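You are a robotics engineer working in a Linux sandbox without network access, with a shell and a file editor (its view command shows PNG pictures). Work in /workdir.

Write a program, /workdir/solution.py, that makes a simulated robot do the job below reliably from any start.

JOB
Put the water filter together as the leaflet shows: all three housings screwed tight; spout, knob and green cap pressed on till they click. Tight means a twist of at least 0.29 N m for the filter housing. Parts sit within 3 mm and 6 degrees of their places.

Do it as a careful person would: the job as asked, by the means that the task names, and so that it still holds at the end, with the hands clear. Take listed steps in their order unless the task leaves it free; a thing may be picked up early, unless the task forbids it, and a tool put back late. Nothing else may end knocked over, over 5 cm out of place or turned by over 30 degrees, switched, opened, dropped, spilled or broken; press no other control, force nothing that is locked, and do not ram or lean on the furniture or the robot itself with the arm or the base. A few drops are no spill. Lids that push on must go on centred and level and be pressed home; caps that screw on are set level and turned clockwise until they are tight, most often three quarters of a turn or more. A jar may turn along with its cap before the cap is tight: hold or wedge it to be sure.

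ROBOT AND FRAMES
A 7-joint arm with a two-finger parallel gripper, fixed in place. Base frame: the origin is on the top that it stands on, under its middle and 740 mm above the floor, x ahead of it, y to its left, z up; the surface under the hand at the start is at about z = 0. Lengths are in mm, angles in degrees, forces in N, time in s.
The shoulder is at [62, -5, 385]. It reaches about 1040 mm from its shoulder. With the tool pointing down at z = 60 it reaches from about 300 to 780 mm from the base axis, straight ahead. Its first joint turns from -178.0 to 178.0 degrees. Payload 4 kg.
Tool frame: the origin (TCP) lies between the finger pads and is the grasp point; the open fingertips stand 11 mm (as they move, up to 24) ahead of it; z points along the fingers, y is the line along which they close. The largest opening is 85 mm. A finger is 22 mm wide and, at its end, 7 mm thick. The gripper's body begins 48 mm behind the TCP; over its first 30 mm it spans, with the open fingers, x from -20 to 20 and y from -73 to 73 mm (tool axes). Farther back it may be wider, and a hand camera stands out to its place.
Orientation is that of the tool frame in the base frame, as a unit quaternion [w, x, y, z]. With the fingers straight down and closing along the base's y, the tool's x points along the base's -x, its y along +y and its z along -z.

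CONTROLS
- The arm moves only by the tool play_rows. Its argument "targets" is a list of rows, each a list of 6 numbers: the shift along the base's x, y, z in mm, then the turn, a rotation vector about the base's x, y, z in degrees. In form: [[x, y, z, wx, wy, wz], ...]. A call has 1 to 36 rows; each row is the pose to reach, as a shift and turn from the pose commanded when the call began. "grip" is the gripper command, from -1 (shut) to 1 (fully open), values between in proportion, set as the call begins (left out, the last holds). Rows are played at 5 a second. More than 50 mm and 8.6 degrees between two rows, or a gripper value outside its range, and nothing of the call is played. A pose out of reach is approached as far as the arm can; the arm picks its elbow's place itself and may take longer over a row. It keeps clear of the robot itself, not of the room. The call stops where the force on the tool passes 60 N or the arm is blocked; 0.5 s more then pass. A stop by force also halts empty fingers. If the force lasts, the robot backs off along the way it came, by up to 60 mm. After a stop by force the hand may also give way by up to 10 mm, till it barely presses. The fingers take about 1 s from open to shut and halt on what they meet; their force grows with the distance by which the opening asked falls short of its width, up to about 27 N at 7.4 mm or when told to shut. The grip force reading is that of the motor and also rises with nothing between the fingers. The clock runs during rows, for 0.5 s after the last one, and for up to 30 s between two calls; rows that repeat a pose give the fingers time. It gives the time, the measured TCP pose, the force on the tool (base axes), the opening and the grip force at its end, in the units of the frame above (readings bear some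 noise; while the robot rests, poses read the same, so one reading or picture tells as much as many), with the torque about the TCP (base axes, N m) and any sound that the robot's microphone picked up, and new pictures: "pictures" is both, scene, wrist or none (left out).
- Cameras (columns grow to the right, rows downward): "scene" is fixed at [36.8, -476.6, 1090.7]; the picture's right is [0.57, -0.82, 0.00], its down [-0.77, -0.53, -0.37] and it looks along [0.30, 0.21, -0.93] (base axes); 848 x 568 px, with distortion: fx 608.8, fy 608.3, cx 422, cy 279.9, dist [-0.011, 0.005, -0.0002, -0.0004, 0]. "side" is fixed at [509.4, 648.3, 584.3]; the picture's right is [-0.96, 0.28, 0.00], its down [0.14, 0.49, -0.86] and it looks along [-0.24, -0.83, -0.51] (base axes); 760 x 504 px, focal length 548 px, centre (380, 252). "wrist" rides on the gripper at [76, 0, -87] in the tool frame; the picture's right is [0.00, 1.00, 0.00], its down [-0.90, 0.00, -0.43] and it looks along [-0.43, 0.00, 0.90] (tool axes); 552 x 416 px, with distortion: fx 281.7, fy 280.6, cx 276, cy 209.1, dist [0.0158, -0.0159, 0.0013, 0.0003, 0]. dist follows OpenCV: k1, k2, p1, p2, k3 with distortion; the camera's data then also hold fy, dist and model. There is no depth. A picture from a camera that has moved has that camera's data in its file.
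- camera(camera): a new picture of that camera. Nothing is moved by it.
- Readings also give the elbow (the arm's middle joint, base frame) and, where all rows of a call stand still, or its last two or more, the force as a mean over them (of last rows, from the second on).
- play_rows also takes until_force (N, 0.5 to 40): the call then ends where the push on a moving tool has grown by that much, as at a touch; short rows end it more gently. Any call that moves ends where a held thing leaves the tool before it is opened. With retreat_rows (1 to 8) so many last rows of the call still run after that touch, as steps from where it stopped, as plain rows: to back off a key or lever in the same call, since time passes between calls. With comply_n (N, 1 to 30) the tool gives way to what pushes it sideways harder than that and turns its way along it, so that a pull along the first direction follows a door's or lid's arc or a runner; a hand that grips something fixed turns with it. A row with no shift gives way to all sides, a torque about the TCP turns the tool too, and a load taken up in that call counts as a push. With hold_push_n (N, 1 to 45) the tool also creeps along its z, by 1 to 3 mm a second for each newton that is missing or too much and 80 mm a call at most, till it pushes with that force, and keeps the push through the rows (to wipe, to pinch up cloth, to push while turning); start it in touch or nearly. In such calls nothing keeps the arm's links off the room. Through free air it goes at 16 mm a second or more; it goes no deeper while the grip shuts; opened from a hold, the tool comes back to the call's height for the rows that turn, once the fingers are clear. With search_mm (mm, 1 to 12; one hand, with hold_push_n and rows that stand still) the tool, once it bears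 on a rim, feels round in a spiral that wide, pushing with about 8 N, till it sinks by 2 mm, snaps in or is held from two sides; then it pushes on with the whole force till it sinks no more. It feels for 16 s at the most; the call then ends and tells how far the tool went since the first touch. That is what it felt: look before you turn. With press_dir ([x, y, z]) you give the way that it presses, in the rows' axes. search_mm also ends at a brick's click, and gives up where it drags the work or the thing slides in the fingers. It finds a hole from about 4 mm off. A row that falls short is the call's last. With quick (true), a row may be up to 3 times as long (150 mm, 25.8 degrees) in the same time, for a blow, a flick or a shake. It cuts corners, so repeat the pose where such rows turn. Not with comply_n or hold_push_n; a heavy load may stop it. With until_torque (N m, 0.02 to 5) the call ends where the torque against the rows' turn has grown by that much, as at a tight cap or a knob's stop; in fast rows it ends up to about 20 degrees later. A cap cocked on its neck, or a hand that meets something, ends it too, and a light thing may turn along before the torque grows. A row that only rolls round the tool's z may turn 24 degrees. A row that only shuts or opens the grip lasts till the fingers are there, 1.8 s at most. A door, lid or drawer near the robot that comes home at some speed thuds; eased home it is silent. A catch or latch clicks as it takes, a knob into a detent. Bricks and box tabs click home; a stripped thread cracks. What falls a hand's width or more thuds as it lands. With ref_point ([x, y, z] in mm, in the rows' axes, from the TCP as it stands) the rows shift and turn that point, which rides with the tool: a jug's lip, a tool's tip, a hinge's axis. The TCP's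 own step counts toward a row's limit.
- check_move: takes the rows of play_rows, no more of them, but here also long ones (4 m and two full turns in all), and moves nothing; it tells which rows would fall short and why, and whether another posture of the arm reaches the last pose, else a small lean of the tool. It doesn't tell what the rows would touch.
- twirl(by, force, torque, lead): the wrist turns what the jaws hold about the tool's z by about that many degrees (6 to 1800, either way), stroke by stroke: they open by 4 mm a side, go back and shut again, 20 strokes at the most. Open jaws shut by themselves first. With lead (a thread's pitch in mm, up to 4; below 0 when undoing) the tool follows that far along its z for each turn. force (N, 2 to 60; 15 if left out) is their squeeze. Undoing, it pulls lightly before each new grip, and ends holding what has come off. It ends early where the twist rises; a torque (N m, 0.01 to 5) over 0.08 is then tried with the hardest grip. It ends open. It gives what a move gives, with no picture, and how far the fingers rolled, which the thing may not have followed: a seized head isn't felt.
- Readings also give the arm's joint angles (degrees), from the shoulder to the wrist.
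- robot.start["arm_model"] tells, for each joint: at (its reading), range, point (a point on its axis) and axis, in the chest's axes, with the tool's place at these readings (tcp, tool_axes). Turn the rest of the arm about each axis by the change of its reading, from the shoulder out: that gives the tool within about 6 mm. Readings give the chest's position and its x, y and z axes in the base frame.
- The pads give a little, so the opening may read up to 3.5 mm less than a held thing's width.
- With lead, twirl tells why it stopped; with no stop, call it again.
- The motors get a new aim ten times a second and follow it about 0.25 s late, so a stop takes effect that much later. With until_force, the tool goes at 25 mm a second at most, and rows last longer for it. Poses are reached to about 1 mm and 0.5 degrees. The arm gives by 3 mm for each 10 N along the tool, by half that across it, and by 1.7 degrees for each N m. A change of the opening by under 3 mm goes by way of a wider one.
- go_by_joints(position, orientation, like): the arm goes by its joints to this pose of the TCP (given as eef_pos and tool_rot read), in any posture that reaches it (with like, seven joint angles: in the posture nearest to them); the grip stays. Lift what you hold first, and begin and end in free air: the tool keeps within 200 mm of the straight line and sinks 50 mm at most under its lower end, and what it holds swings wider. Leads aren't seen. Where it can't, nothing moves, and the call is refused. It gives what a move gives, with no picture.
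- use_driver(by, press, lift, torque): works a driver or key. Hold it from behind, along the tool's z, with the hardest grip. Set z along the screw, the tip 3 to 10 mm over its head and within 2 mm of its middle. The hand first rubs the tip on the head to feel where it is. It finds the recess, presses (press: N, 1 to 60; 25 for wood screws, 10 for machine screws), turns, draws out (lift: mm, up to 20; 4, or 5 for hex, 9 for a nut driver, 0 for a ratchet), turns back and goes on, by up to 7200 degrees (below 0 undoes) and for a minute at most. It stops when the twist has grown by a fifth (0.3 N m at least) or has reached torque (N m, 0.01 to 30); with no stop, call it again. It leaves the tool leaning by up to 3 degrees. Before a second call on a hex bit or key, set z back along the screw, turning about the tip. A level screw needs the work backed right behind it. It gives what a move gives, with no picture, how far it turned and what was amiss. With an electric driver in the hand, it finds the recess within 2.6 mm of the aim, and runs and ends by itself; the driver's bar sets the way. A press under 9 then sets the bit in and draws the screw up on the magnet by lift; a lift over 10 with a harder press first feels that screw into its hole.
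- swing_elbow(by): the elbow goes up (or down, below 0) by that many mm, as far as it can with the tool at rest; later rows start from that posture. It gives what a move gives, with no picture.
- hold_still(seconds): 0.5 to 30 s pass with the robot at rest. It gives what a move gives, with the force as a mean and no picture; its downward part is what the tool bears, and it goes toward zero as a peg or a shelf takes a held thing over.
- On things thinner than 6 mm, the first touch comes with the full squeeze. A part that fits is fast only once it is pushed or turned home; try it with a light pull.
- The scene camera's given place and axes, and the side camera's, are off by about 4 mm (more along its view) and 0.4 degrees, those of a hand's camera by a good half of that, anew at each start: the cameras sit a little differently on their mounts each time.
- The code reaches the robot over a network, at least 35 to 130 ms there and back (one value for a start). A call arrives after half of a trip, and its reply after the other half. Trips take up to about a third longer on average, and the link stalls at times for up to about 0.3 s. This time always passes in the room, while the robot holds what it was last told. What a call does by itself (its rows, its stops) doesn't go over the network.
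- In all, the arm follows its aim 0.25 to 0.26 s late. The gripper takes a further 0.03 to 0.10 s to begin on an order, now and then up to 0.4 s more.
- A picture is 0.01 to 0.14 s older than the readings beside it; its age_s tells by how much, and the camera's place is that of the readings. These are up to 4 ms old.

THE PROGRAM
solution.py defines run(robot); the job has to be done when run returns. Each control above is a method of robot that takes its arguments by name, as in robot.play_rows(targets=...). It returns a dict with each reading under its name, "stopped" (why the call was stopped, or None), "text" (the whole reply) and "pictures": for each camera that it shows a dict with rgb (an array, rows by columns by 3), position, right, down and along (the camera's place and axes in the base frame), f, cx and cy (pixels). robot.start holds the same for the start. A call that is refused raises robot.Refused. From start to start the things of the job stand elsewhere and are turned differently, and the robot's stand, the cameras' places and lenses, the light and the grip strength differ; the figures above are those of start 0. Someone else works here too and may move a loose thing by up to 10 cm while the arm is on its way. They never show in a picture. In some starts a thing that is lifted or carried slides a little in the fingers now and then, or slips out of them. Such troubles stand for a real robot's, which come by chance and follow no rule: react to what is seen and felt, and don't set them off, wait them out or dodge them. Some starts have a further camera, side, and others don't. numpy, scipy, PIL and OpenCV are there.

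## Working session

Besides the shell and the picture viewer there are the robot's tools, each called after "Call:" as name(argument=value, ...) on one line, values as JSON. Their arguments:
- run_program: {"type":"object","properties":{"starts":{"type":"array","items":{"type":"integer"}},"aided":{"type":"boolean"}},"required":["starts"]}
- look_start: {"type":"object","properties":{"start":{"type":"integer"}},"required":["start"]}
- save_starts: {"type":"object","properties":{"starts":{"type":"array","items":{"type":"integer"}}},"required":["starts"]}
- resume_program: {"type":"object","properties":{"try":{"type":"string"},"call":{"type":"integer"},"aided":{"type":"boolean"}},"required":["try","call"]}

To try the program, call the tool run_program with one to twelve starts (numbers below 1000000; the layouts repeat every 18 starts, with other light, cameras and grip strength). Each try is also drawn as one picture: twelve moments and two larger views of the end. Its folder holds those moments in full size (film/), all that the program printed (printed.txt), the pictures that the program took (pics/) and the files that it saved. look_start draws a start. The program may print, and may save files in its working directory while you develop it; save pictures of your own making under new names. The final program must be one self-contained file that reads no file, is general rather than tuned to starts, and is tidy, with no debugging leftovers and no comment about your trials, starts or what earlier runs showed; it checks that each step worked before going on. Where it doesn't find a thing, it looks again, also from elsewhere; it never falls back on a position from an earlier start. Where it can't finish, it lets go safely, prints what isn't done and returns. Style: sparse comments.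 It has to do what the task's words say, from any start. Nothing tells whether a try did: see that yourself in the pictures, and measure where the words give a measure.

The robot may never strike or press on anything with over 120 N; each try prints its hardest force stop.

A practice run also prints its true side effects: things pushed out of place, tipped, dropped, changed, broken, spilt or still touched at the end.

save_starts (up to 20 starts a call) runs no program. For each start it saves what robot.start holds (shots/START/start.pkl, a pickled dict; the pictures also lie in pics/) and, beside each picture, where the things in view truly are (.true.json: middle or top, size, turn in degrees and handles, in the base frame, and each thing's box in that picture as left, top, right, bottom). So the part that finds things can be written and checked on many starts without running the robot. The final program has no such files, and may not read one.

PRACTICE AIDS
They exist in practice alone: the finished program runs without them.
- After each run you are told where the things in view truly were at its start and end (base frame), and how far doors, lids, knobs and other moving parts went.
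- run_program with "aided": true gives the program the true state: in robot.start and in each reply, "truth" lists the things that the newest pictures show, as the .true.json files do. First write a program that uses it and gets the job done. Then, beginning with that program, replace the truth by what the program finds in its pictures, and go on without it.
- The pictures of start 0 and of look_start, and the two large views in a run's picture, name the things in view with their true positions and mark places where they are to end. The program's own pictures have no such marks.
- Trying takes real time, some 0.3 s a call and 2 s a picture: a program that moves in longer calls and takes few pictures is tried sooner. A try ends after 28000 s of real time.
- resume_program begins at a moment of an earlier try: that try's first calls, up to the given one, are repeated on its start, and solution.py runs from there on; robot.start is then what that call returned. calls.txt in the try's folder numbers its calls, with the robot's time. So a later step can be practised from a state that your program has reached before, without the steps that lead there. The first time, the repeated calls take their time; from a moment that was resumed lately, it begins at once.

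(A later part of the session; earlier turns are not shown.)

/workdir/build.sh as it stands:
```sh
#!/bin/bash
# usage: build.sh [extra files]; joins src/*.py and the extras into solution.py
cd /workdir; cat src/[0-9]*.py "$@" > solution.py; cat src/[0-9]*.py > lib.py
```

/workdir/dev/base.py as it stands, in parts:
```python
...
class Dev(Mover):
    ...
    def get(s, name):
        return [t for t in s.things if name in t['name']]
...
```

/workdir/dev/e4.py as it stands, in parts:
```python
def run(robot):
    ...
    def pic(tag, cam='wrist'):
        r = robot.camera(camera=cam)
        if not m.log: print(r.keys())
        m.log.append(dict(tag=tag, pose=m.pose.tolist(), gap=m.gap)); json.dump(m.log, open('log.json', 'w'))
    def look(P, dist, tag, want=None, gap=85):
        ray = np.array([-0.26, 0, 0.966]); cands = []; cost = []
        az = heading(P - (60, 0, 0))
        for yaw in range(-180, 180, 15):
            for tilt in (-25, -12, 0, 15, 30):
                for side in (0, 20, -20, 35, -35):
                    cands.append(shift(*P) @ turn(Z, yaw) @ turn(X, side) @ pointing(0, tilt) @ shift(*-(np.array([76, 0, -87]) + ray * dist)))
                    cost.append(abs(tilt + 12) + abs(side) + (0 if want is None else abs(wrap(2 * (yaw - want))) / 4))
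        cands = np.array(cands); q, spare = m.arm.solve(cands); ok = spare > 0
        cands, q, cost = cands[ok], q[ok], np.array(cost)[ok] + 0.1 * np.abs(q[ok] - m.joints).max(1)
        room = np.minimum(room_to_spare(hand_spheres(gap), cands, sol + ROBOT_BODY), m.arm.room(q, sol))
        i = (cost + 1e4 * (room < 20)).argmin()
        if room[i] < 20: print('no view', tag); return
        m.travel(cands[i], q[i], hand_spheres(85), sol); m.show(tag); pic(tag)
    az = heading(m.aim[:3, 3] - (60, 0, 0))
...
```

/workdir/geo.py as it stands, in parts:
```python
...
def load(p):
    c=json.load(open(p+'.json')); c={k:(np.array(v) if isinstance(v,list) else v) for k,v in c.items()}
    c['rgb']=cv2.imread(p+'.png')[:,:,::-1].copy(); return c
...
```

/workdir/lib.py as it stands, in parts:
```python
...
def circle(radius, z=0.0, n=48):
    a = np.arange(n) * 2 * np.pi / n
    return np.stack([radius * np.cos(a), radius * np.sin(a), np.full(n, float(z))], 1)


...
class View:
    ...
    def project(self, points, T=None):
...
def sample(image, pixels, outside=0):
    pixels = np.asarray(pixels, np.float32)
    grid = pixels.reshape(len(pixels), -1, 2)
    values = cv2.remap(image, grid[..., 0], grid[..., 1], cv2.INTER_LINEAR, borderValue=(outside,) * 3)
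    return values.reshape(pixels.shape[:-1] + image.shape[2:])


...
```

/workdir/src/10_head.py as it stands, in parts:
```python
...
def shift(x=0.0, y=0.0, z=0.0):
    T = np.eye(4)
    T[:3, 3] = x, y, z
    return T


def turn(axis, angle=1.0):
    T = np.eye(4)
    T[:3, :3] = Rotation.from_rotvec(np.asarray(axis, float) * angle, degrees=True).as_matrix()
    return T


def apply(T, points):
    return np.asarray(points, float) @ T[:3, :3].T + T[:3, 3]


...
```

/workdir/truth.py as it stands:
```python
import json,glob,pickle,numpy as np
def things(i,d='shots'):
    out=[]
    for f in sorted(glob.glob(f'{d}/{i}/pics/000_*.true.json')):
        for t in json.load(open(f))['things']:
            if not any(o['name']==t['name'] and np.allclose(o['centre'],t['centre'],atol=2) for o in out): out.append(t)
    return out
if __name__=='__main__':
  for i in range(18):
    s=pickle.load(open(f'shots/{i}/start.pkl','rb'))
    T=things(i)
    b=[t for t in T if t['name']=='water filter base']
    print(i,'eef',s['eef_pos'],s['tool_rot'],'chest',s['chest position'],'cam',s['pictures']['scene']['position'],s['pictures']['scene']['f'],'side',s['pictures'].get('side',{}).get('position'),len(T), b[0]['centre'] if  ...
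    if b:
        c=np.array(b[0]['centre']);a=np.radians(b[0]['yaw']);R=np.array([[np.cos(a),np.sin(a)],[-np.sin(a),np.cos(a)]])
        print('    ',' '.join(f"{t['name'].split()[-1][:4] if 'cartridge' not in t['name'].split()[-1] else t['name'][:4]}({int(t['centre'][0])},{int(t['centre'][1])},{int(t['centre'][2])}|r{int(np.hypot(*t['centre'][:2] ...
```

View /workdir/pics/a.png

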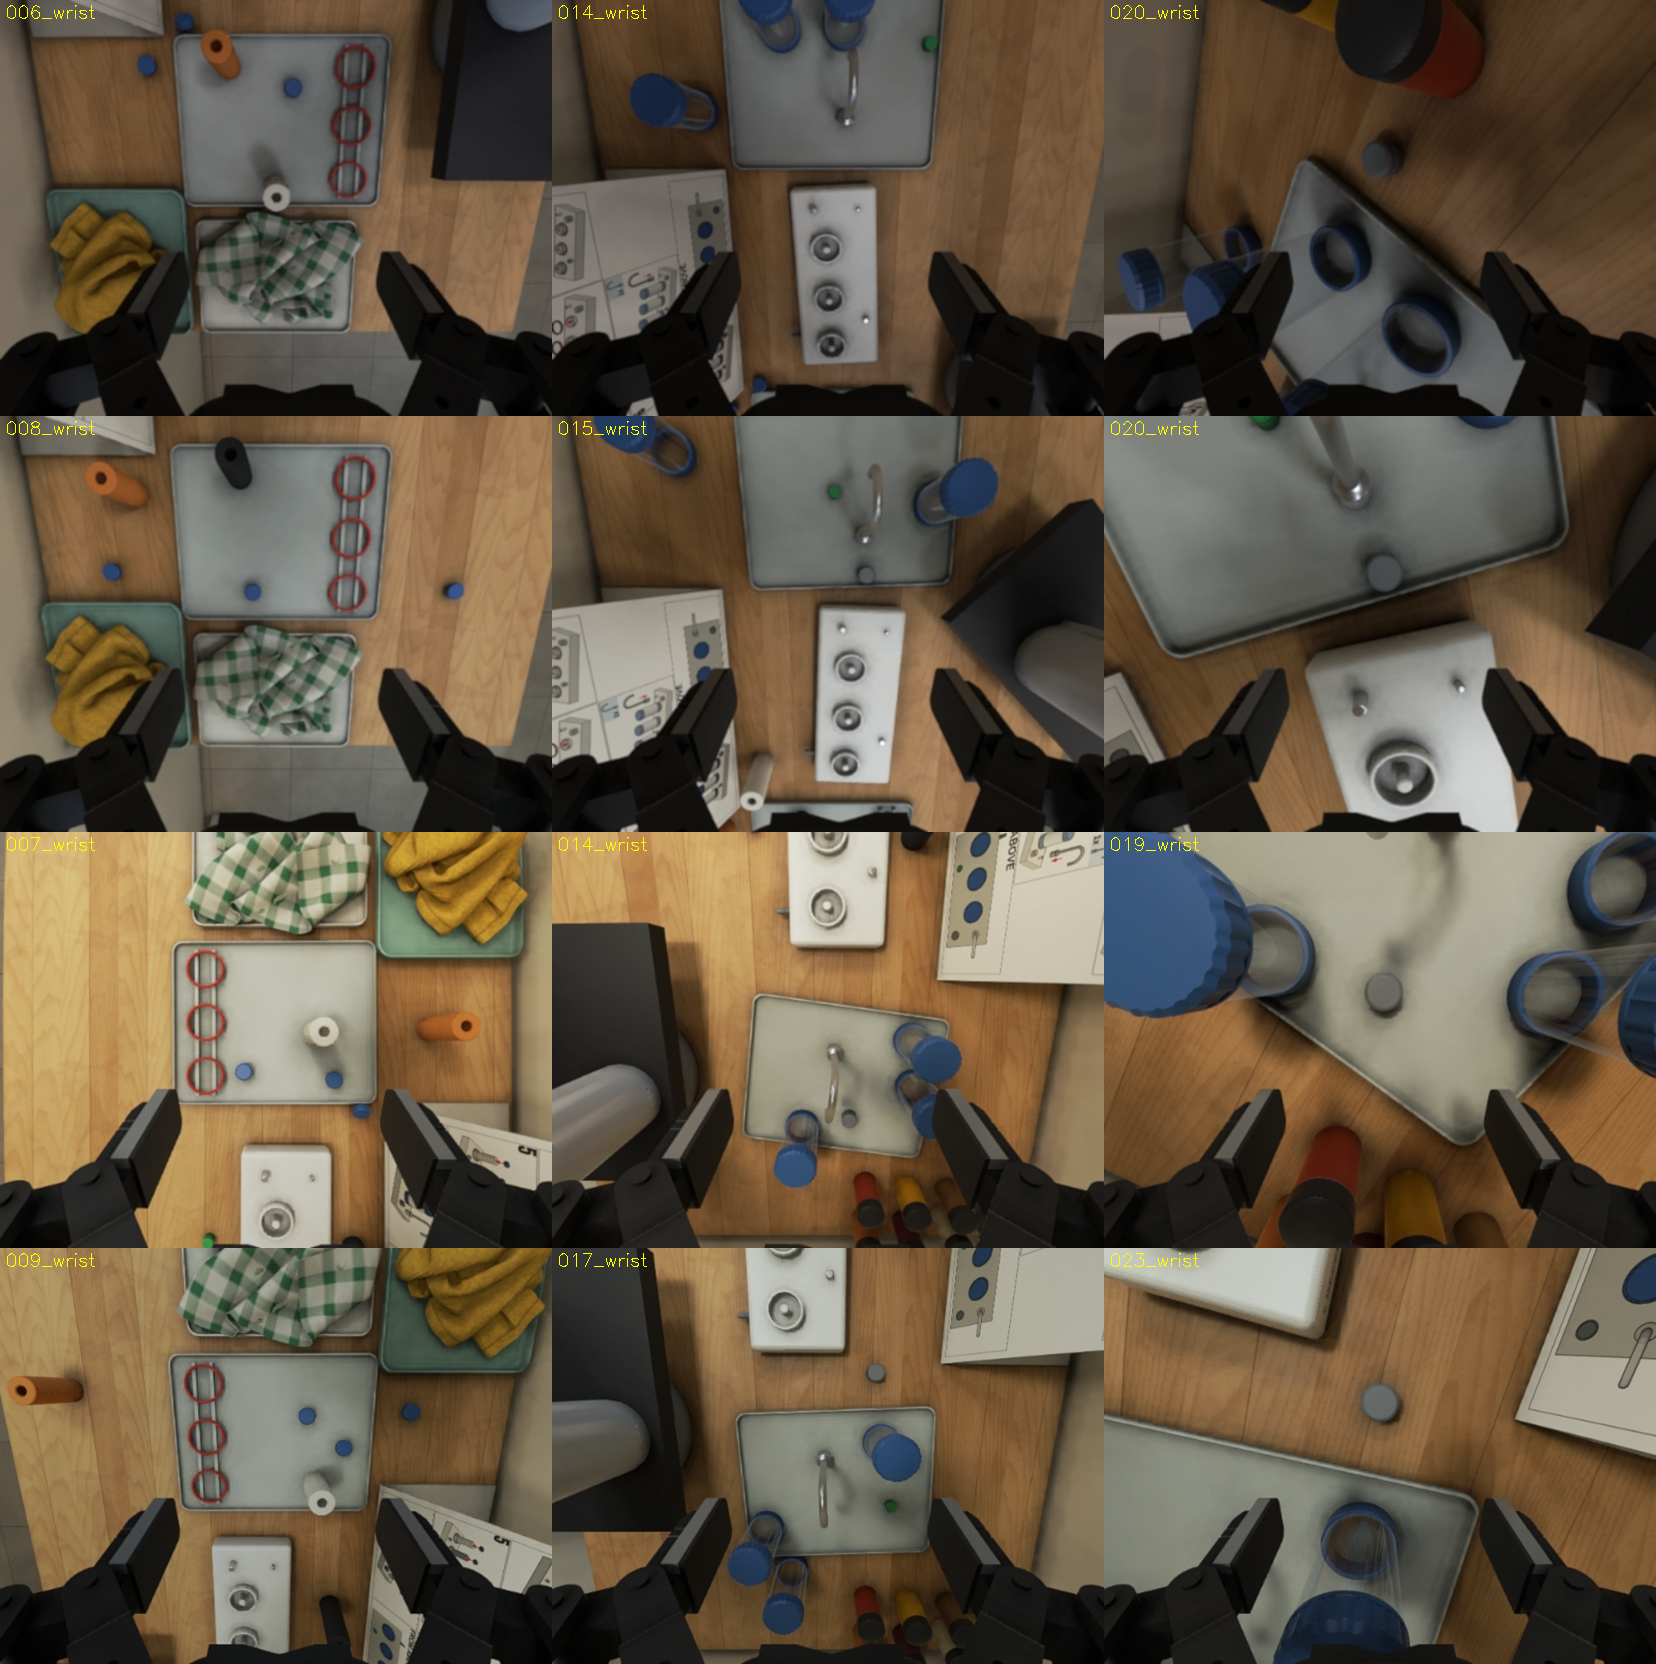

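```bash
cd /workdir; sed -i 's/ m.show(tag); pic(tag)/ pic(tag)/; s/ m.show(.home.);//; s/if not m.log: print(r.keys())/pass/' dev/e4.py; ./build.sh dev/base.py dev/e4.py; cat runs/010_start0/pics/006_wrist.json; ls runs/010_start0 runs/010_start0/pics | tr '\n' ' '
```

```text
{"position": [329.6, 171.9, 450.0], "right": [-1.0, -0.002, -0.003], "down": [-0.0027, 0.9718, 0.2362], "along": [0.0024, 0.2362, -0.9718], "f": 281.7, "cx": 276.0, "cy": 209.1, "fy": 280.6, "dist": [0.0158, -0.0159, 0.0013, 0.0003, 0], "model": "radial", "age_s": 0.051}runs/010_start0: calls.txt film film.png log.json pics printed.txt solution.py  runs/010_start0/pics: 000_scene.json 000_scene.png 000_side.json 000_side.png 000_wrist.json 000_wrist.png 002_wrist.json 002_wrist.png 003_scene.json 003_scene.png 006_wrist.json 006_wrist.png 009_wrist.json 009_wrist.png 011_wrist.json 011_wrist.png 014_wrist.json 014_wrist.png 016_wrist.json 016_wrist.png 020_wrist.json 020_wrist.png 025_wrist.json 025_wrist.png 029_wrist.json 029_wrist.png 033_wrist.json 033_wrist.png 035_wrist.json 035_wrist.png 037_wrist.json 037_wrist.png 040_wrist.json 040_wrist.png 042_wrist.json 042_wrist.png 
```

Call:
run_program(starts=[1,22,43,62,82,101,121,141,161], aided=true)

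```text
start 1: the program ran to its end; ended at 51 s after 33 calls; force stops 0; side effects: none; picture: runs/011_start1/film.png
truly, at the start (base frame, mm): water filter base middle [363.0, -123.0, 29.0], turned -95.0 degrees; sealing ring middle [219.0, 276.0, 14.0], turned -90.0 degrees; sediment cartridge middle [457.0, 229.0, 50.0], turned 75.0 degrees; cartridge stopper middle [75.0, 314.0, 8.0], turned -57.0 degrees; sealing ring middle [219.0, 195.0, 14.0], turned -90.0 degrees; carbon cartridge middle [441.0, 139.0, 50.0], turned -100.0 degrees; cartridge stopper middle [373.0, 83.0, 13.0], turned -158.0 degrees; sealing ring middle [219.0, 114.0, 14.0], turned -90.0 degrees; mineral cartridge middle [385.0, 280.0, 50.0], turned 21.0 degrees; cartridge stopper middle [312.0, 227.0, 12.0], turned -100.0 degrees; filter housing middle [408.0, -363.0, 64.0], turned -11.0 degrees; filter housing middle [186.0, -500.0, 64.0], turned 95.0 degrees; filter housing middle [394.0, -463.0, 64.0], turned -60.0 degrees; filter spout middle [269.0, -424.0, 74.0], turned -90.0 degrees; flow knob middle [191.0, -284.0, 10.0], turned -71.0 degrees; vent cap middle [525.0, -472.0, 7.0], turned -119.0 degrees
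truly, at the end (base frame, mm): water filter base middle [363.0, -123.0, 29.0], turned -95.0 degrees; sealing ring middle [219.0, 276.0, 14.0], turned -90.0 degrees; sediment cartridge middle [457.0, 229.0, 50.0], turned 75.0 degrees; cartridge stopper middle [75.0, 314.0, 8.0], turned -57.0 degrees; sealing ring middle [219.0, 195.0, 14.0], turned -90.0 degrees; carbon cartridge middle [441.0, 139.0, 50.0], turned -100.0 degrees; cartridge stopper middle [373.0, 83.0, 13.0], turned -158.0 degrees; sealing ring middle [219.0, 114.0, 14.0], turned -90.0 degrees; mineral cartridge middle [385.0, 280.0, 50.0], turned 21.0 degrees; cartridge stopper middle [312.0, 227.0, 12.0], turned -100.0 degrees; filter housing middle [408.0, -363.0, 64.0], turned -11.0 degrees; filter housing middle [186.0, -500.0, 64.0], turned 95.0 degrees; filter housing middle [394.0, -463.0, 64.0], turned -60.0 degrees; filter spout middle [269.0, -424.0, 74.0], turned -90.0 degrees; flow knob middle [191.0, -284.0, 10.0], turned -71.0 degrees; vent cap middle [525.0, -472.0, 7.0], turned -119.0 degrees

start 22: the program ran to its end; ended at 41 s after 28 calls; force stops 0; side effects: none; picture: runs/011_start22/film.png
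truly, at the start (base frame, mm): water filter base middle [317.0, -138.0, 29.0], turned -86.0 degrees; sealing ring middle [219.0, 276.0, 14.0], turned -90.0 degrees; sediment cartridge middle [370.0, 200.0, 50.0], turned -117.0 degrees; cartridge stopper middle [401.0, 290.0, 12.0], turned -59.0 degrees; sealing ring middle [219.0, 195.0, 14.0], turned -90.0 degrees; carbon cartridge middle [444.0, 3.0, 46.0], turned -32.0 degrees; cartridge stopper middle [450.0, -170.0, 8.0], turned 72.0 degrees; sealing ring middle [219.0, 114.0, 14.0], turned -90.0 degrees; mineral cartridge middle [563.0, 132.0, 46.0], turned 115.0 degrees; cartridge stopper middle [296.0, 289.0, 12.0], turned -173.0 degrees; filter housing middle [545.0, -434.0, 60.0], turned 165.0 degrees; filter housing middle [281.0, -536.0, 64.0], turned 11.0 degrees; filter housing middle [560.0, -520.0, 60.0], turned -170.0 degrees; filter spout middle [284.0, -444.0, 74.0], turned -86.0 degrees; flow knob middle [324.0, -636.0, 10.0], turned 160.0 degrees; vent cap middle [389.0, -531.0, 11.0], turned 163.0 degrees
truly, at the end (base frame, mm): water filter base middle [317.0, -138.0, 29.0], turned -86.0 degrees; sealing ring middle [219.0, 276.0, 14.0], turned -90.0 degrees; sediment cartridge middle [370.0, 200.0, 50.0], turned -117.0 degrees; cartridge stopper middle [401.0, 290.0, 12.0], turned -59.0 degrees; sealing ring middle [219.0, 195.0, 14.0], turned -90.0 degrees; carbon cartridge middle [444.0, 3.0, 46.0], turned -32.0 degrees; cartridge stopper middle [450.0, -170.0, 8.0], turned 72.0 degrees; sealing ring middle [219.0, 114.0, 14.0], turned -90.0 degrees; mineral cartridge middle [563.0, 132.0, 46.0], turned 115.0 degrees; cartridge stopper middle [296.0, 289.0, 12.0], turned -173.0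 degrees; filter housing middle [545.0, -434.0, 60.0], turned 165.0 degrees; filter housing middle [281.0, -536.0, 64.0], turned 11.0 degrees; filter housing middle [560.0, -520.0, 60.0], turned -170.0 degrees; filter spout middle [284.0, -444.0, 74.0], turned -86.0 degrees; flow knob middle [324.0, -636.0, 10.0], turned 160.0 degrees; vent cap middle [389.0, -531.0, 11.0], turned 163.0 degrees

start 43: the program ran to its end; ended at 49 s after 33 calls; force stops 0; side effects: none; picture: runs/011_start43/film.png
truly, at the start (base frame, mm): water filter base middle [327.0, -196.0, 29.0], turned 97.0 degrees; sealing ring middle [219.0, 226.0, 14.0], turned -90.0 degrees; sediment cartridge middle [339.0, 223.0, 50.0], turned 23.0 degrees; cartridge stopper middle [275.0, 215.0, 12.0], turned 93.0 degrees; sealing ring middle [219.0, 145.0, 14.0], turned -90.0 degrees; carbon cartridge middle [417.0, 92.0, 50.0], turned -54.0 degrees; cartridge stopper middle [381.0, 7.0, 9.0], turned -105.0 degrees; sealing ring middle [219.0, 64.0, 14.0], turned -90.0 degrees; mineral cartridge middle [498.0, 60.0, 46.0], turned 170.0 degrees; cartridge stopper middle [363.0, 163.0, 12.0], turned 92.0 degrees; filter housing middle [116.0, -341.0, 60.0], turned 164.0 degrees; filter housing middle [249.0, -598.0, 64.0], turned 9.0 degrees; filter housing middle [238.0, -470.0, 64.0], turned -48.0 degrees; filter spout middle [305.0, -505.0, 74.0], turned -90.0 degrees; flow knob middle [100.0, -513.0, 10.0], turned 112.0 degrees; vent cap middle [262.0, -679.0, 7.0], turned 173.0 degrees
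truly, at the end (base frame, mm): water filter base middle [327.0, -196.0, 29.0], turned 97.0 degrees; sealing ring middle [219.0, 226.0, 14.0], turned -90.0 degrees; sediment cartridge middle [339.0, 223.0, 50.0], turned 23.0 degrees; cartridge stopper middle [275.0, 215.0, 12.0], turned 93.0 degrees; sealing ring middle [219.0, 145.0, 14.0], turned -90.0 degrees; carbon cartridge middle [417.0, 92.0, 50.0], turned -54.0 degrees; cartridge stopper middle [381.0, 7.0, 9.0], turned -105.0 degrees; sealing ring middle [219.0, 64.0, 14.0], turned -90.0 degrees; mineral cartridge middle [498.0, 60.0, 46.0], turned 170.0 degrees; cartridge stopper middle [363.0, 163.0, 12.0], turned 92.0 degrees; filter housing middle [116.0, -341.0, 60.0], turned 164.0 degrees; filter housing middle [249.0, -598.0, 64.0], turned 9.0 degrees; filter housing middle [238.0, -470.0, 64.0], turned -48.0 degrees; filter spout middle [305.0, -505.0, 74.0], turned -90.0 degrees; flow knob middle [100.0, -513.0, 10.0], turned 112.0 degrees; vent cap middle [262.0, -679.0, 7.0], turned 173.0 degrees

start 62: the program ran to its end; ended at 45 s after 28 calls; force stops 0; side effects: none; picture: runs/011_start62/film.png
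truly, at the start (base frame, mm): water filter base middle [291.0, -81.0, 29.0], turned 96.0 degrees; sealing ring middle [219.0, 326.0, 14.0], turned -90.0 degrees; sediment cartridge middle [378.0, 248.0, 50.0], turned -169.0 degrees; cartridge stopper middle [349.0, 298.0, 12.0], turned -13.0 degrees; sealing ring middle [219.0, 245.0, 14.0], turned -90.0 degrees; carbon cartridge middle [418.0, -180.0, 46.0], turned -10.0 degrees; cartridge stopper middle [291.0, 192.0, 12.0], turned 69.0 degrees; sealing ring middle [219.0, 164.0, 14.0], turned -90.0 degrees; mineral cartridge middle [588.0, 217.0, 46.0], turned 2.0 degrees; cartridge stopper middle [367.0, 146.0, 12.0], turned -49.0 degrees; filter housing middle [551.0, -431.0, 60.0], turned 17.0 degrees; filter housing middle [426.0, -379.0, 64.0], turned 25.0 degrees; filter housing middle [575.0, -517.0, 60.0], turned -171.0 degrees; filter spout middle [294.0, -410.0, 74.0], turned -88.0 degrees; flow knob middle [118.0, -267.0, 10.0], turned -141.0 degrees; vent cap middle [231.0, -486.0, 11.0], turned 177.0 degrees
truly, at the end (base frame, mm): water filter base middle [291.0, -81.0, 29.0], turned 96.0 degrees; sealing ring middle [219.0, 326.0, 14.0], turned -90.0 degrees; sediment cartridge middle [378.0, 248.0, 50.0], turned -169.0 degrees; cartridge stopper middle [349.0, 298.0, 12.0], turned -13.0 degrees; sealing ring middle [219.0, 245.0, 14.0], turned -90.0 degrees; carbon cartridge middle [418.0, -180.0, 46.0], turned -10.0 degrees; cartridge stopper middle [291.0, 192.0, 12.0], turned 69.0 degrees; sealing ring middle [219.0, 164.0, 14.0], turned -90.0 degrees; mineral cartridge middle [588.0, 217.0, 46.0], turned 2.0 degrees; cartridge stopper middle [367.0, 146.0, 12.0], turned -49.0 degrees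; filter housing middle [551.0, -431.0, 60.0], turned 17.0 degrees; filter housing middle [426.0, -379.0, 64.0], turned 25.0 degrees; filter housing middle [575.0, -517.0, 60.0], turned -171.0 degrees; filter spout middle [294.0, -410.0, 74.0], turned -88.0 degrees; flow knob middle [118.0, -267.0, 10.0], turned -141.0 degrees; water filter leaflet middle [598.0, -132.0, 133.0], turned -90.0 degrees

start 82: the program ran to its end; ended at 50 s after 33 calls; force stops 0; side effects: none; picture: runs/011_start82/film.png
truly, at the start (base frame, mm): water filter base middle [337.0, -161.0, 29.0], turned -101.0 degrees; sealing ring middle [219.0, 276.0, 14.0], turned -90.0 degrees; sediment cartridge middle [400.0, 191.0, 50.0], turned -15.0 degrees; cartridge stopper middle [432.0, 81.0, 13.0], turned -106.0 degrees; sealing ring middle [219.0, 195.0, 14.0], turned -90.0 degrees; carbon cartridge middle [311.0, 157.0, 50.0], turned 107.0 degrees; cartridge stopper middle [124.0, 319.0, 8.0], turned -49.0 degrees; sealing ring middle [219.0, 114.0, 14.0], turned -90.0 degrees; mineral cartridge middle [423.0, 273.0, 50.0], turned -90.0 degrees; cartridge stopper middle [362.0, 37.0, 8.0], turned 76.0 degrees; filter housing middle [606.0, -432.0, 60.0], turned -42.0 degrees; filter housing middle [241.0, -382.0, 64.0], turned 68.0 degrees; filter housing middle [267.0, -670.0, 60.0], turned -106.0 degrees; filter spout middle [305.0, -455.0, 74.0], turned -90.0 degrees; flow knob middle [109.0, -371.0, 10.0], turned 88.0 degrees; vent cap middle [194.0, -498.0, 11.0], turned -139.0 degrees
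truly, at the end (base frame, mm): water filter base middle [337.0, -161.0, 29.0], turned -101.0 degrees; sealing ring middle [219.0, 276.0, 14.0], turned -90.0 degrees; sediment cartridge middle [400.0, 191.0, 50.0], turned -15.0 degrees; cartridge stopper middle [432.0, 81.0, 13.0], turned -106.0 degrees; sealing ring middle [219.0, 195.0, 14.0], turned -90.0 degrees; carbon cartridge middle [311.0, 157.0, 50.0], turned 107.0 degrees; cartridge stopper middle [124.0, 319.0, 8.0], turned -49.0 degrees; sealing ring middle [219.0, 114.0, 14.0], turned -90.0 degrees; mineral cartridge middle [423.0, 273.0, 50.0], turned -90.0 degrees; cartridge stopper middle [362.0, 37.0, 8.0], turned 76.0 degrees; filter housing middle [606.0, -432.0, 60.0], turned -42.0 degrees; filter housing middle [241.0, -382.0, 64.0], turned 68.0 degrees; filter housing middle [267.0, -670.0, 60.0], turned -106.0 degrees; filter spout middle [305.0, -455.0, 74.0], turned -90.0 degrees; flow knob middle [109.0, -371.0, 10.0], turned 88.0 degrees; vent cap middle [194.0, -498.0, 11.0], turned -139.0 degrees

start 101: the program ran to its end; ended at 37 s after 28 calls; force stops 0; side effects: none; picture: runs/011_start101/film.png
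truly, at the start (base frame, mm): water filter base middle [331.0, -187.0, 29.0], turned -90.0 degrees; sealing ring middle [219.0, 226.0, 14.0], turned -90.0 degrees; sediment cartridge middle [336.0, 82.0, 50.0], turned -140.0 degrees; cartridge stopper middle [123.0, 233.0, 8.0], turned -32.0 degrees; sealing ring middle [219.0, 145.0, 14.0], turned -90.0 degrees; carbon cartridge middle [453.0, -197.0, 46.0], turned -114.0 degrees; cartridge stopper middle [368.0, 230.0, 12.0], turned 96.0 degrees; sealing ring middle [219.0, 64.0, 14.0], turned -90.0 degrees; mineral cartridge middle [547.0, 72.0, 46.0], turned -64.0 degrees; cartridge stopper middle [287.0, 180.0, 12.0], turned 60.0 degrees; filter housing middle [386.0, -475.0, 64.0], turned 49.0 degrees; filter housing middle [111.0, -338.0, 60.0], turned -111.0 degrees; filter housing middle [248.0, -611.0, 64.0], turned 102.0 degrees; filter spout middle [305.0, -505.0, 74.0], turned -90.0 degrees; flow knob middle [176.0, -691.0, 10.0], turned 88.0 degrees; vent cap middle [188.0, -482.0, 11.0], turned -168.0 degrees
truly, at the end (base frame, mm): water filter base middle [331.0, -187.0, 29.0], turned -90.0 degrees; sealing ring middle [219.0, 226.0, 14.0], turned -90.0 degrees; sediment cartridge middle [336.0, 82.0, 50.0], turned -140.0 degrees; cartridge stopper middle [123.0, 233.0, 8.0], turned -32.0 degrees; sealing ring middle [219.0, 145.0, 14.0], turned -90.0 degrees; carbon cartridge middle [453.0, -197.0, 46.0], turned -114.0 degrees; cartridge stopper middle [368.0, 230.0, 12.0], turned 96.0 degrees; sealing ring middle [219.0, 64.0, 14.0], turned -90.0 degrees; mineral cartridge middle [547.0, 72.0, 46.0], turned -64.0 degrees; cartridge stopper middle [287.0, 180.0, 12.0], turned 60.0 degrees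; filter housing middle [386.0, -475.0, 64.0], turned 49.0 degrees; filter housing middle [111.0, -338.0, 60.0], turned -111.0 degrees; filter housing middle [248.0, -611.0, 64.0], turned 102.0 degrees; filter spout middle [305.0, -505.0, 74.0], turned -90.0 degrees; flow knob middle [176.0, -691.0, 10.0], turned 88.0 degrees; vent cap middle [188.0, -482.0, 11.0], turned -168.0 degrees

start 121: the program ran to its end; ended at 41 s after 29 calls; force stops 0; side effects: none; picture: runs/011_start121/film.png
truly, at the start (base frame, mm): water filter base middle [318.0, -116.0, 29.0], turned -130.0 degrees; sealing ring middle [562.0, 252.0, 14.0], turned -135.0 degrees; sediment cartridge middle [714.0, -47.0, 46.0], turned -90.0 degrees; cartridge stopper middle [661.0, 81.0, 12.0], turned 104.0 degrees; sealing ring middle [505.0, 195.0, 14.0], turned -135.0 degrees; carbon cartridge middle [565.0, 1.0, 50.0], turned -109.0 degrees; cartridge stopper middle [498.0, 432.0, 8.0], turned -119.0 degrees; sealing ring middle [448.0, 137.0, 14.0], turned -135.0 degrees; mineral cartridge middle [410.0, 85.0, 46.0], turned 52.0 degrees; cartridge stopper middle [520.0, -118.0, 8.0], turned -66.0 degrees; filter housing middle [-118.0, -391.0, 60.0], turned -64.0 degrees; filter housing middle [-146.0, -247.0, 60.0], turned -60.0 degrees; filter housing middle [311.0, -550.0, 60.0], turned 165.0 degrees; filter spout middle [106.0, -325.0, 74.0], turned -135.0 degrees; flow knob middle [69.0, -447.0, 14.0], turned -143.0 degrees; vent cap middle [115.0, -236.0, 11.0], turned 133.0 degrees
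truly, at the end (base frame, mm): water filter base middle [318.0, -116.0, 29.0], turned -130.0 degrees; sealing ring middle [562.0, 252.0, 14.0], turned -135.0 degrees; sediment cartridge middle [714.0, -47.0, 46.0], turned -90.0 degrees; cartridge stopper middle [661.0, 81.0, 12.0], turned 104.0 degrees; sealing ring middle [505.0, 195.0, 14.0], turned -135.0 degrees; carbon cartridge middle [565.0, 1.0, 50.0], turned -109.0 degrees; cartridge stopper middle [498.0, 432.0, 8.0], turned -119.0 degrees; sealing ring middle [448.0, 137.0, 14.0], turned -135.0 degrees; mineral cartridge middle [410.0, 85.0, 46.0], turned 52.0 degrees; cartridge stopper middle [520.0, -118.0, 8.0], turned -66.0 degrees; filter housing middle [-118.0, -391.0, 60.0], turned -64.0 degrees; filter housing middle [-146.0, -247.0, 60.0], turned -60.0 degrees; filter housing middle [311.0, -550.0, 60.0], turned 165.0 degrees; filter spout middle [106.0, -325.0, 74.0], turned -135.0 degrees; flow knob middle [69.0, -447.0, 14.0], turned -143.0 degrees; vent cap middle [115.0, -236.0, 11.0], turned 133.0 degrees

start 141: the program ran to its end; ended at 61 s after 31 calls; force stops 0; side effects: none; picture: runs/011_start141/film.png
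truly, at the start (base frame, mm): water filter base middle [325.0, 384.0, 29.0], turned -91.0 degrees; sealing ring middle [219.0, 776.0, 14.0], turned -90.0 degrees; sediment cartridge middle [442.0, 490.0, 46.0], turned -121.0 degrees; cartridge stopper middle [299.0, 746.0, 12.0], turned 1.0 degrees; sealing ring middle [219.0, 695.0, 14.0], turned -90.0 degrees; carbon cartridge middle [375.0, 621.0, 50.0], turned -17.0 degrees; cartridge stopper middle [176.0, 384.0, 8.0], turned -166.0 degrees; sealing ring middle [219.0, 614.0, 14.0], turned -90.0 degrees; mineral cartridge middle [456.0, 742.0, 50.0], turned 5.0 degrees; cartridge stopper middle [292.0, 579.0, 13.0], turned -35.0 degrees; filter housing middle [425.0, 109.0, 64.0], turned -90.0 degrees; filter housing middle [462.0, -139.0, 60.0], turned 103.0 degrees; filter housing middle [294.0, -68.0, 64.0], turned 13.0 degrees; filter spout middle [305.0, 45.0, 74.0], turned -90.0 degrees; flow knob middle [143.0, 217.0, 10.0], turned -76.0 degrees; vent cap middle [358.0, 31.0, 11.0], turned -28.0 degrees
truly, at the end (base frame, mm): water filter base middle [325.0, 384.0, 29.0], turned -91.0 degrees; sealing ring middle [219.0, 776.0, 14.0], turned -90.0 degrees; sediment cartridge middle [442.0, 490.0, 46.0], turned -121.0 degrees; cartridge stopper middle [299.0, 746.0, 12.0], turned 1.0 degrees; sealing ring middle [219.0, 695.0, 14.0], turned -90.0 degrees; carbon cartridge middle [375.0, 621.0, 50.0], turned -17.0 degrees; cartridge stopper middle [176.0, 384.0, 8.0], turned -166.0 degrees; sealing ring middle [219.0, 614.0, 14.0], turned -90.0 degrees; mineral cartridge middle [456.0, 742.0, 50.0], turned 5.0 degrees; cartridge stopper middle [292.0, 579.0, 13.0], turned -35.0 degrees; filter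 housing middle [425.0, 109.0, 64.0], turned -90.0 degrees; filter housing middle [462.0, -139.0, 60.0], turned 103.0 degrees; filter housing middle [294.0, -68.0, 64.0], turned 13.0 degrees; filter spout middle [305.0, 45.0, 74.0], turned -90.0 degrees; flow knob middle [143.0, 217.0, 10.0], turned -76.0 degrees; vent cap middle [358.0, 31.0, 11.0], turned -28.0 degrees

start 161: the program ran to its end; ended at 42 s after 29 calls; force stops 0; side effects: none; picture: runs/011_start161/film.png
truly, at the start (base frame, mm): water filter base middle [282.0, -106.0, 29.0], turned -79.0 degrees; sealing ring middle [169.0, 326.0, 14.0], turned -90.0 degrees; sediment cartridge middle [351.0, 142.0, 50.0], turned 24.0 degrees; cartridge stopper middle [236.0, 277.0, 12.0], turned -117.0 degrees; sealing ring middle [169.0, 245.0, 14.0], turned -90.0 degrees; carbon cartridge middle [369.0, 303.0, 50.0], turned -7.0 degrees; cartridge stopper middle [472.0, 180.0, 8.0], turned 26.0 degrees; sealing ring middle [169.0, 164.0, 14.0], turned -90.0 degrees; mineral cartridge middle [61.0, 343.0, 46.0], turned 7.0 degrees; cartridge stopper middle [233.0, 329.0, 12.0], turned 31.0 degrees; filter housing middle [357.0, -380.0, 64.0], turned 19.0 degrees; filter housing middle [183.0, -619.0, 60.0], turned 152.0 degrees; filter housing middle [568.0, -368.0, 60.0], turned -178.0 degrees; filter spout middle [255.0, -405.0, 74.0], turned -90.0 degrees; flow knob middle [173.0, -353.0, 14.0], turned 92.0 degrees; vent cap middle [308.0, -487.0, 11.0], turned -88.0 degrees
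truly, at the end (base frame, mm): water filter base middle [282.0, -106.0, 29.0], turned -79.0 degrees; sealing ring middle [169.0, 326.0, 14.0], turned -90.0 degrees; sediment cartridge middle [351.0, 142.0, 50.0], turned 24.0 degrees; cartridge stopper middle [236.0, 277.0, 12.0], turned -117.0 degrees; sealing ring middle [169.0, 245.0, 14.0], turned -90.0 degrees; carbon cartridge middle [369.0, 303.0, 50.0], turned -7.0 degrees; cartridge stopper middle [472.0, 180.0, 8.0], turned 26.0 degrees; sealing ring middle [169.0, 164.0, 14.0], turned -90.0 degrees; mineral cartridge middle [61.0, 343.0, 46.0], turned 7.0 degrees; cartridge stopper middle [233.0, 329.0, 12.0], turned 31.0 degrees; filter housing middle [357.0, -380.0, 64.0], turned 19.0 degrees; filter housing middle [183.0, -619.0, 60.0], turned 152.0 degrees; filter housing middle [568.0, -368.0, 60.0], turned -178.0 degrees; filter spout middle [255.0, -405.0, 74.0], turned -90.0 degrees; flow knob middle [173.0, -353.0, 14.0], turned 92.0 degrees; vent cap middle [308.0, -487.0, 11.0], turned -88.0 degrees
```

```bash
cd /workdir; cat > dev/data.py <<'E'
from dev.util import *
from truth import things
import pickle, os
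def runs(pat='runs/01[01]_start*'):
    out = []
    for d in sorted(glob.glob(pat), key=lambda d: int(d.split('start')[1])):
        s = int(d.split('start')[1]); T = things(s % 18)
        log = json.load(open(d + '/log.json'))
        fs = [f for f in sorted(glob.glob(d + '/pics/*.png')) if not os.path.basename(f).startswith('000')]
        R = [t for t in T if t['name'] == 'sealing ring']
        F = shift(*np.mean([t['centre'][:2] for t in R], 0)) @ turn(Z, R[0]['yaw'] + 90)
        out.append(dict(dir=d, start=s, things=T, F=F, log=log, files=fs))
    return out
def key(t):
    return [k for k in ('vent', 'knob', 'stopper', 'sediment', 'carbon', 'mineral', 'housing', 'spout', 'ring', 'base') if k in t['name']][0]
E
cat > t9.py <<'E'
from dev.data import *
rows={}
def lc(c): 
    c=np.log(np.asarray(c,float)+4); return np.array([c[...,0]-c[...,1],c[...,2]-c[...,1],c.mean(-1)]).T
for r in runs():
    vs=[V(f) for f,l in zip(r['files'],r['log']) if l['tag']=='survey']
    def col(P):
        out=[]
        for v in vs:
            px=v.project(P); ok=((px>3)&(px<[548,245])).all(1)
            if ok.any(): out.append(sample(v.rgb,px[ok]))
        return np.vstack(out) if out else None
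    g=np.array([[x,y,4] for x in range(50,240,10) for y in range(-100,100,10)]); tray=np.median(lc(col(apply(r['F'],g))),0)
    g=np.array([[x,y,0] for x in range(-80,10,10) for y in range(-520,-150,10)]); wood=np.median(lc(col(apply(r['F'],g))),0)
    g=np.array([[x,y,4] for x in range(0,200,10) for y in range(-750,-600,10)]); tray2=np.median(lc(col(apply(r['F'],g))),0)
    print(r['start'],'tray',np.round(tray,2),'wood-tray',np.round(wood-tray,2),'tray2',np.round(tray2-tray,2))
    for t in r['things']:
        k=key(t); rad={'vent':3,'knob':5,'stopper':5,'housing':15,'ring':27,'base':0,'spout':0}.get(k,12)
        P=circle(rad,0,12)+[*t['centre'][:2],t['foot_top_z'][1]-(1 if k=='ring' else 0)]
        if k=='base': P=apply(shift(*t['centre'][:2])@turn(Z,t['yaw']),[[x,-35,40] for x in range(-30,90,10)])
        c=col(P)
        if c is not None and k!='spout': rows.setdefault(k,[]).append(np.median(lc(c),0)-tray)
for k,v in rows.items():
    v=np.array(v);print(k,len(v),*[np.round(np.percentile(v,p,0),2) for p in (0,10,50,90,100)])
E
python3 t9.py
```

```text
0 tray [-0.02 -0.01  4.7 ] wood-tray [ 0.29 -0.32 -0.15] tray2 [-0.   -0.   -0.06]
1 tray [-0.01 -0.06  4.75] wood-tray [ 0.3  -0.32 -0.05] tray2 [ 0.   -0.    0.18]
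3 tray [-0.04 -0.03  4.91] wood-tray [ 0.29 -0.31 -0.14] tray2 [ 0.01 -0.02 -0.25]
9 tray [ 0.02 -0.13  5.13] wood-tray [ 0.29 -0.32 -0.18] tray2 [-0.   -0.   -0.02]
12 tray [-0.01 -0.11  4.83] wood-tray [ 0.3  -0.33 -0.08] tray2 [ 0.01 -0.02  0.06]
14 tray [ 0.01 -0.09  5.24] wood-tray [ 0.2  -0.38 -0.19] tray2 [ 0.01 -0.05 -0.16]
16 tray [-0.02 -0.06  5.06] wood-tray [ 0.26 -0.34 -0.18] tray2 [ 0.   -0.03 -0.13]
20 tray [-0.06 -0.01  4.81] wood-tray [ 0.3  -0.33 -0.31] tray2 [ 0.   -0.   -0.49]
22 tray [-0.05 -0.04  5.12] wood-tray [ 0.29 -0.33 -0.2 ] tray2 [ 0.01 -0.   -0.03]
42 tray [-0.04 -0.06  5.02] wood-tray [ 0.24 -0.35 -0.1 ] tray2 [ 0.01 -0.04 -0.09]
43 tray [-0.07 -0.03  5.09] wood-tray [ 0.26 -0.34 -0.15] tray2 [ 0.   -0.   -0.09]
62 tray [-0.03 -0.06  4.66] wood-tray [ 0.3  -0.34 -0.19] tray2 [ 0.02 -0.02  0.22]
82 tray [-0.02 -0.1   4.76] wood-tray [ 0.3  -0.33 -0.1 ] tray2 [ 0.   -0.02  0.09]
101 tray [-0.02 -0.11  4.89] wood-tray [ 0.27 -0.33 -0.06] tray2 [ 0.01 -0.01  0.07]
121 tray [ 0.04 -0.11  4.96] wood-tray [ 0.28 -0.33 -0.13] tray2 [ 0.02 -0.03 -0.21]
141 tray [ 0.01 -0.08  4.99] wood-tray [ 0.27 -0.35 -0.21] tray2 [ 0.   -0.03 -0.18]
161 tray [ 0.02 -0.08  4.69] wood-tray [ 0.31 -0.35 -0.38] tray2 [ 0.01 -0.02  0.07]
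base 17 [ 0.01 -0.01  0.17] [0.01 0.01 0.22] [0.02 0.02 0.33] [0.04 0.03 0.45] [0.04 0.06 0.47]
ring 51 [ 0.22 -0.09 -0.94] [ 0.29 -0.07 -0.81] [ 0.73 -0.05 -0.64] [ 0.81 -0.02 -0.5 ] [ 0.86 -0.   -0.34]
sediment 17 [ 0.01 -0.07 -0.01] [ 0.02 -0.06  0.07] [ 0.04 -0.03  0.26] [0.06 0.   0.35] [0.06 0.01 0.36]
stopper 51 [-0.48  0.31 -1.03] [-0.42  0.42 -0.81] [-0.36  0.45 -0.54] [-0.28  0.48 -0.38] [-0.05  0.51 -0.33]
carbon 17 [ 0.01 -0.01 -1.53] [ 0.02  0.02 -1.44] [ 0.03  0.05 -1.28] [ 0.05  0.06 -1.13] [ 0.05  0.06 -1.01]
mineral 17 [ 0.45 -0.73 -0.58] [ 0.5  -0.69 -0.53] [ 0.55 -0.66 -0.39] [ 0.56 -0.65 -0.29] [ 0.57 -0.64 -0.24]
housing 51 [-0.52  0.35 -1.04] [-0.46  0.39 -0.94] [-0.41  0.46 -0.71] [-0.25  0.48 -0.32] [-0.17  0.51 -0.12]
knob 17 [-0.02  0.01 -0.66] [-0.02  0.03 -0.63] [-0.01  0.05 -0.36] [ 0.    0.07 -0.13] [ 0.01  0.07 -0.02]
vent 17 [-0.82 -0.59 -0.92] [-0.76 -0.51 -0.84] [-0.64 -0.43 -0.51] [-0.48 -0.36 -0.28] [-0.44 -0.33 -0.18]
```

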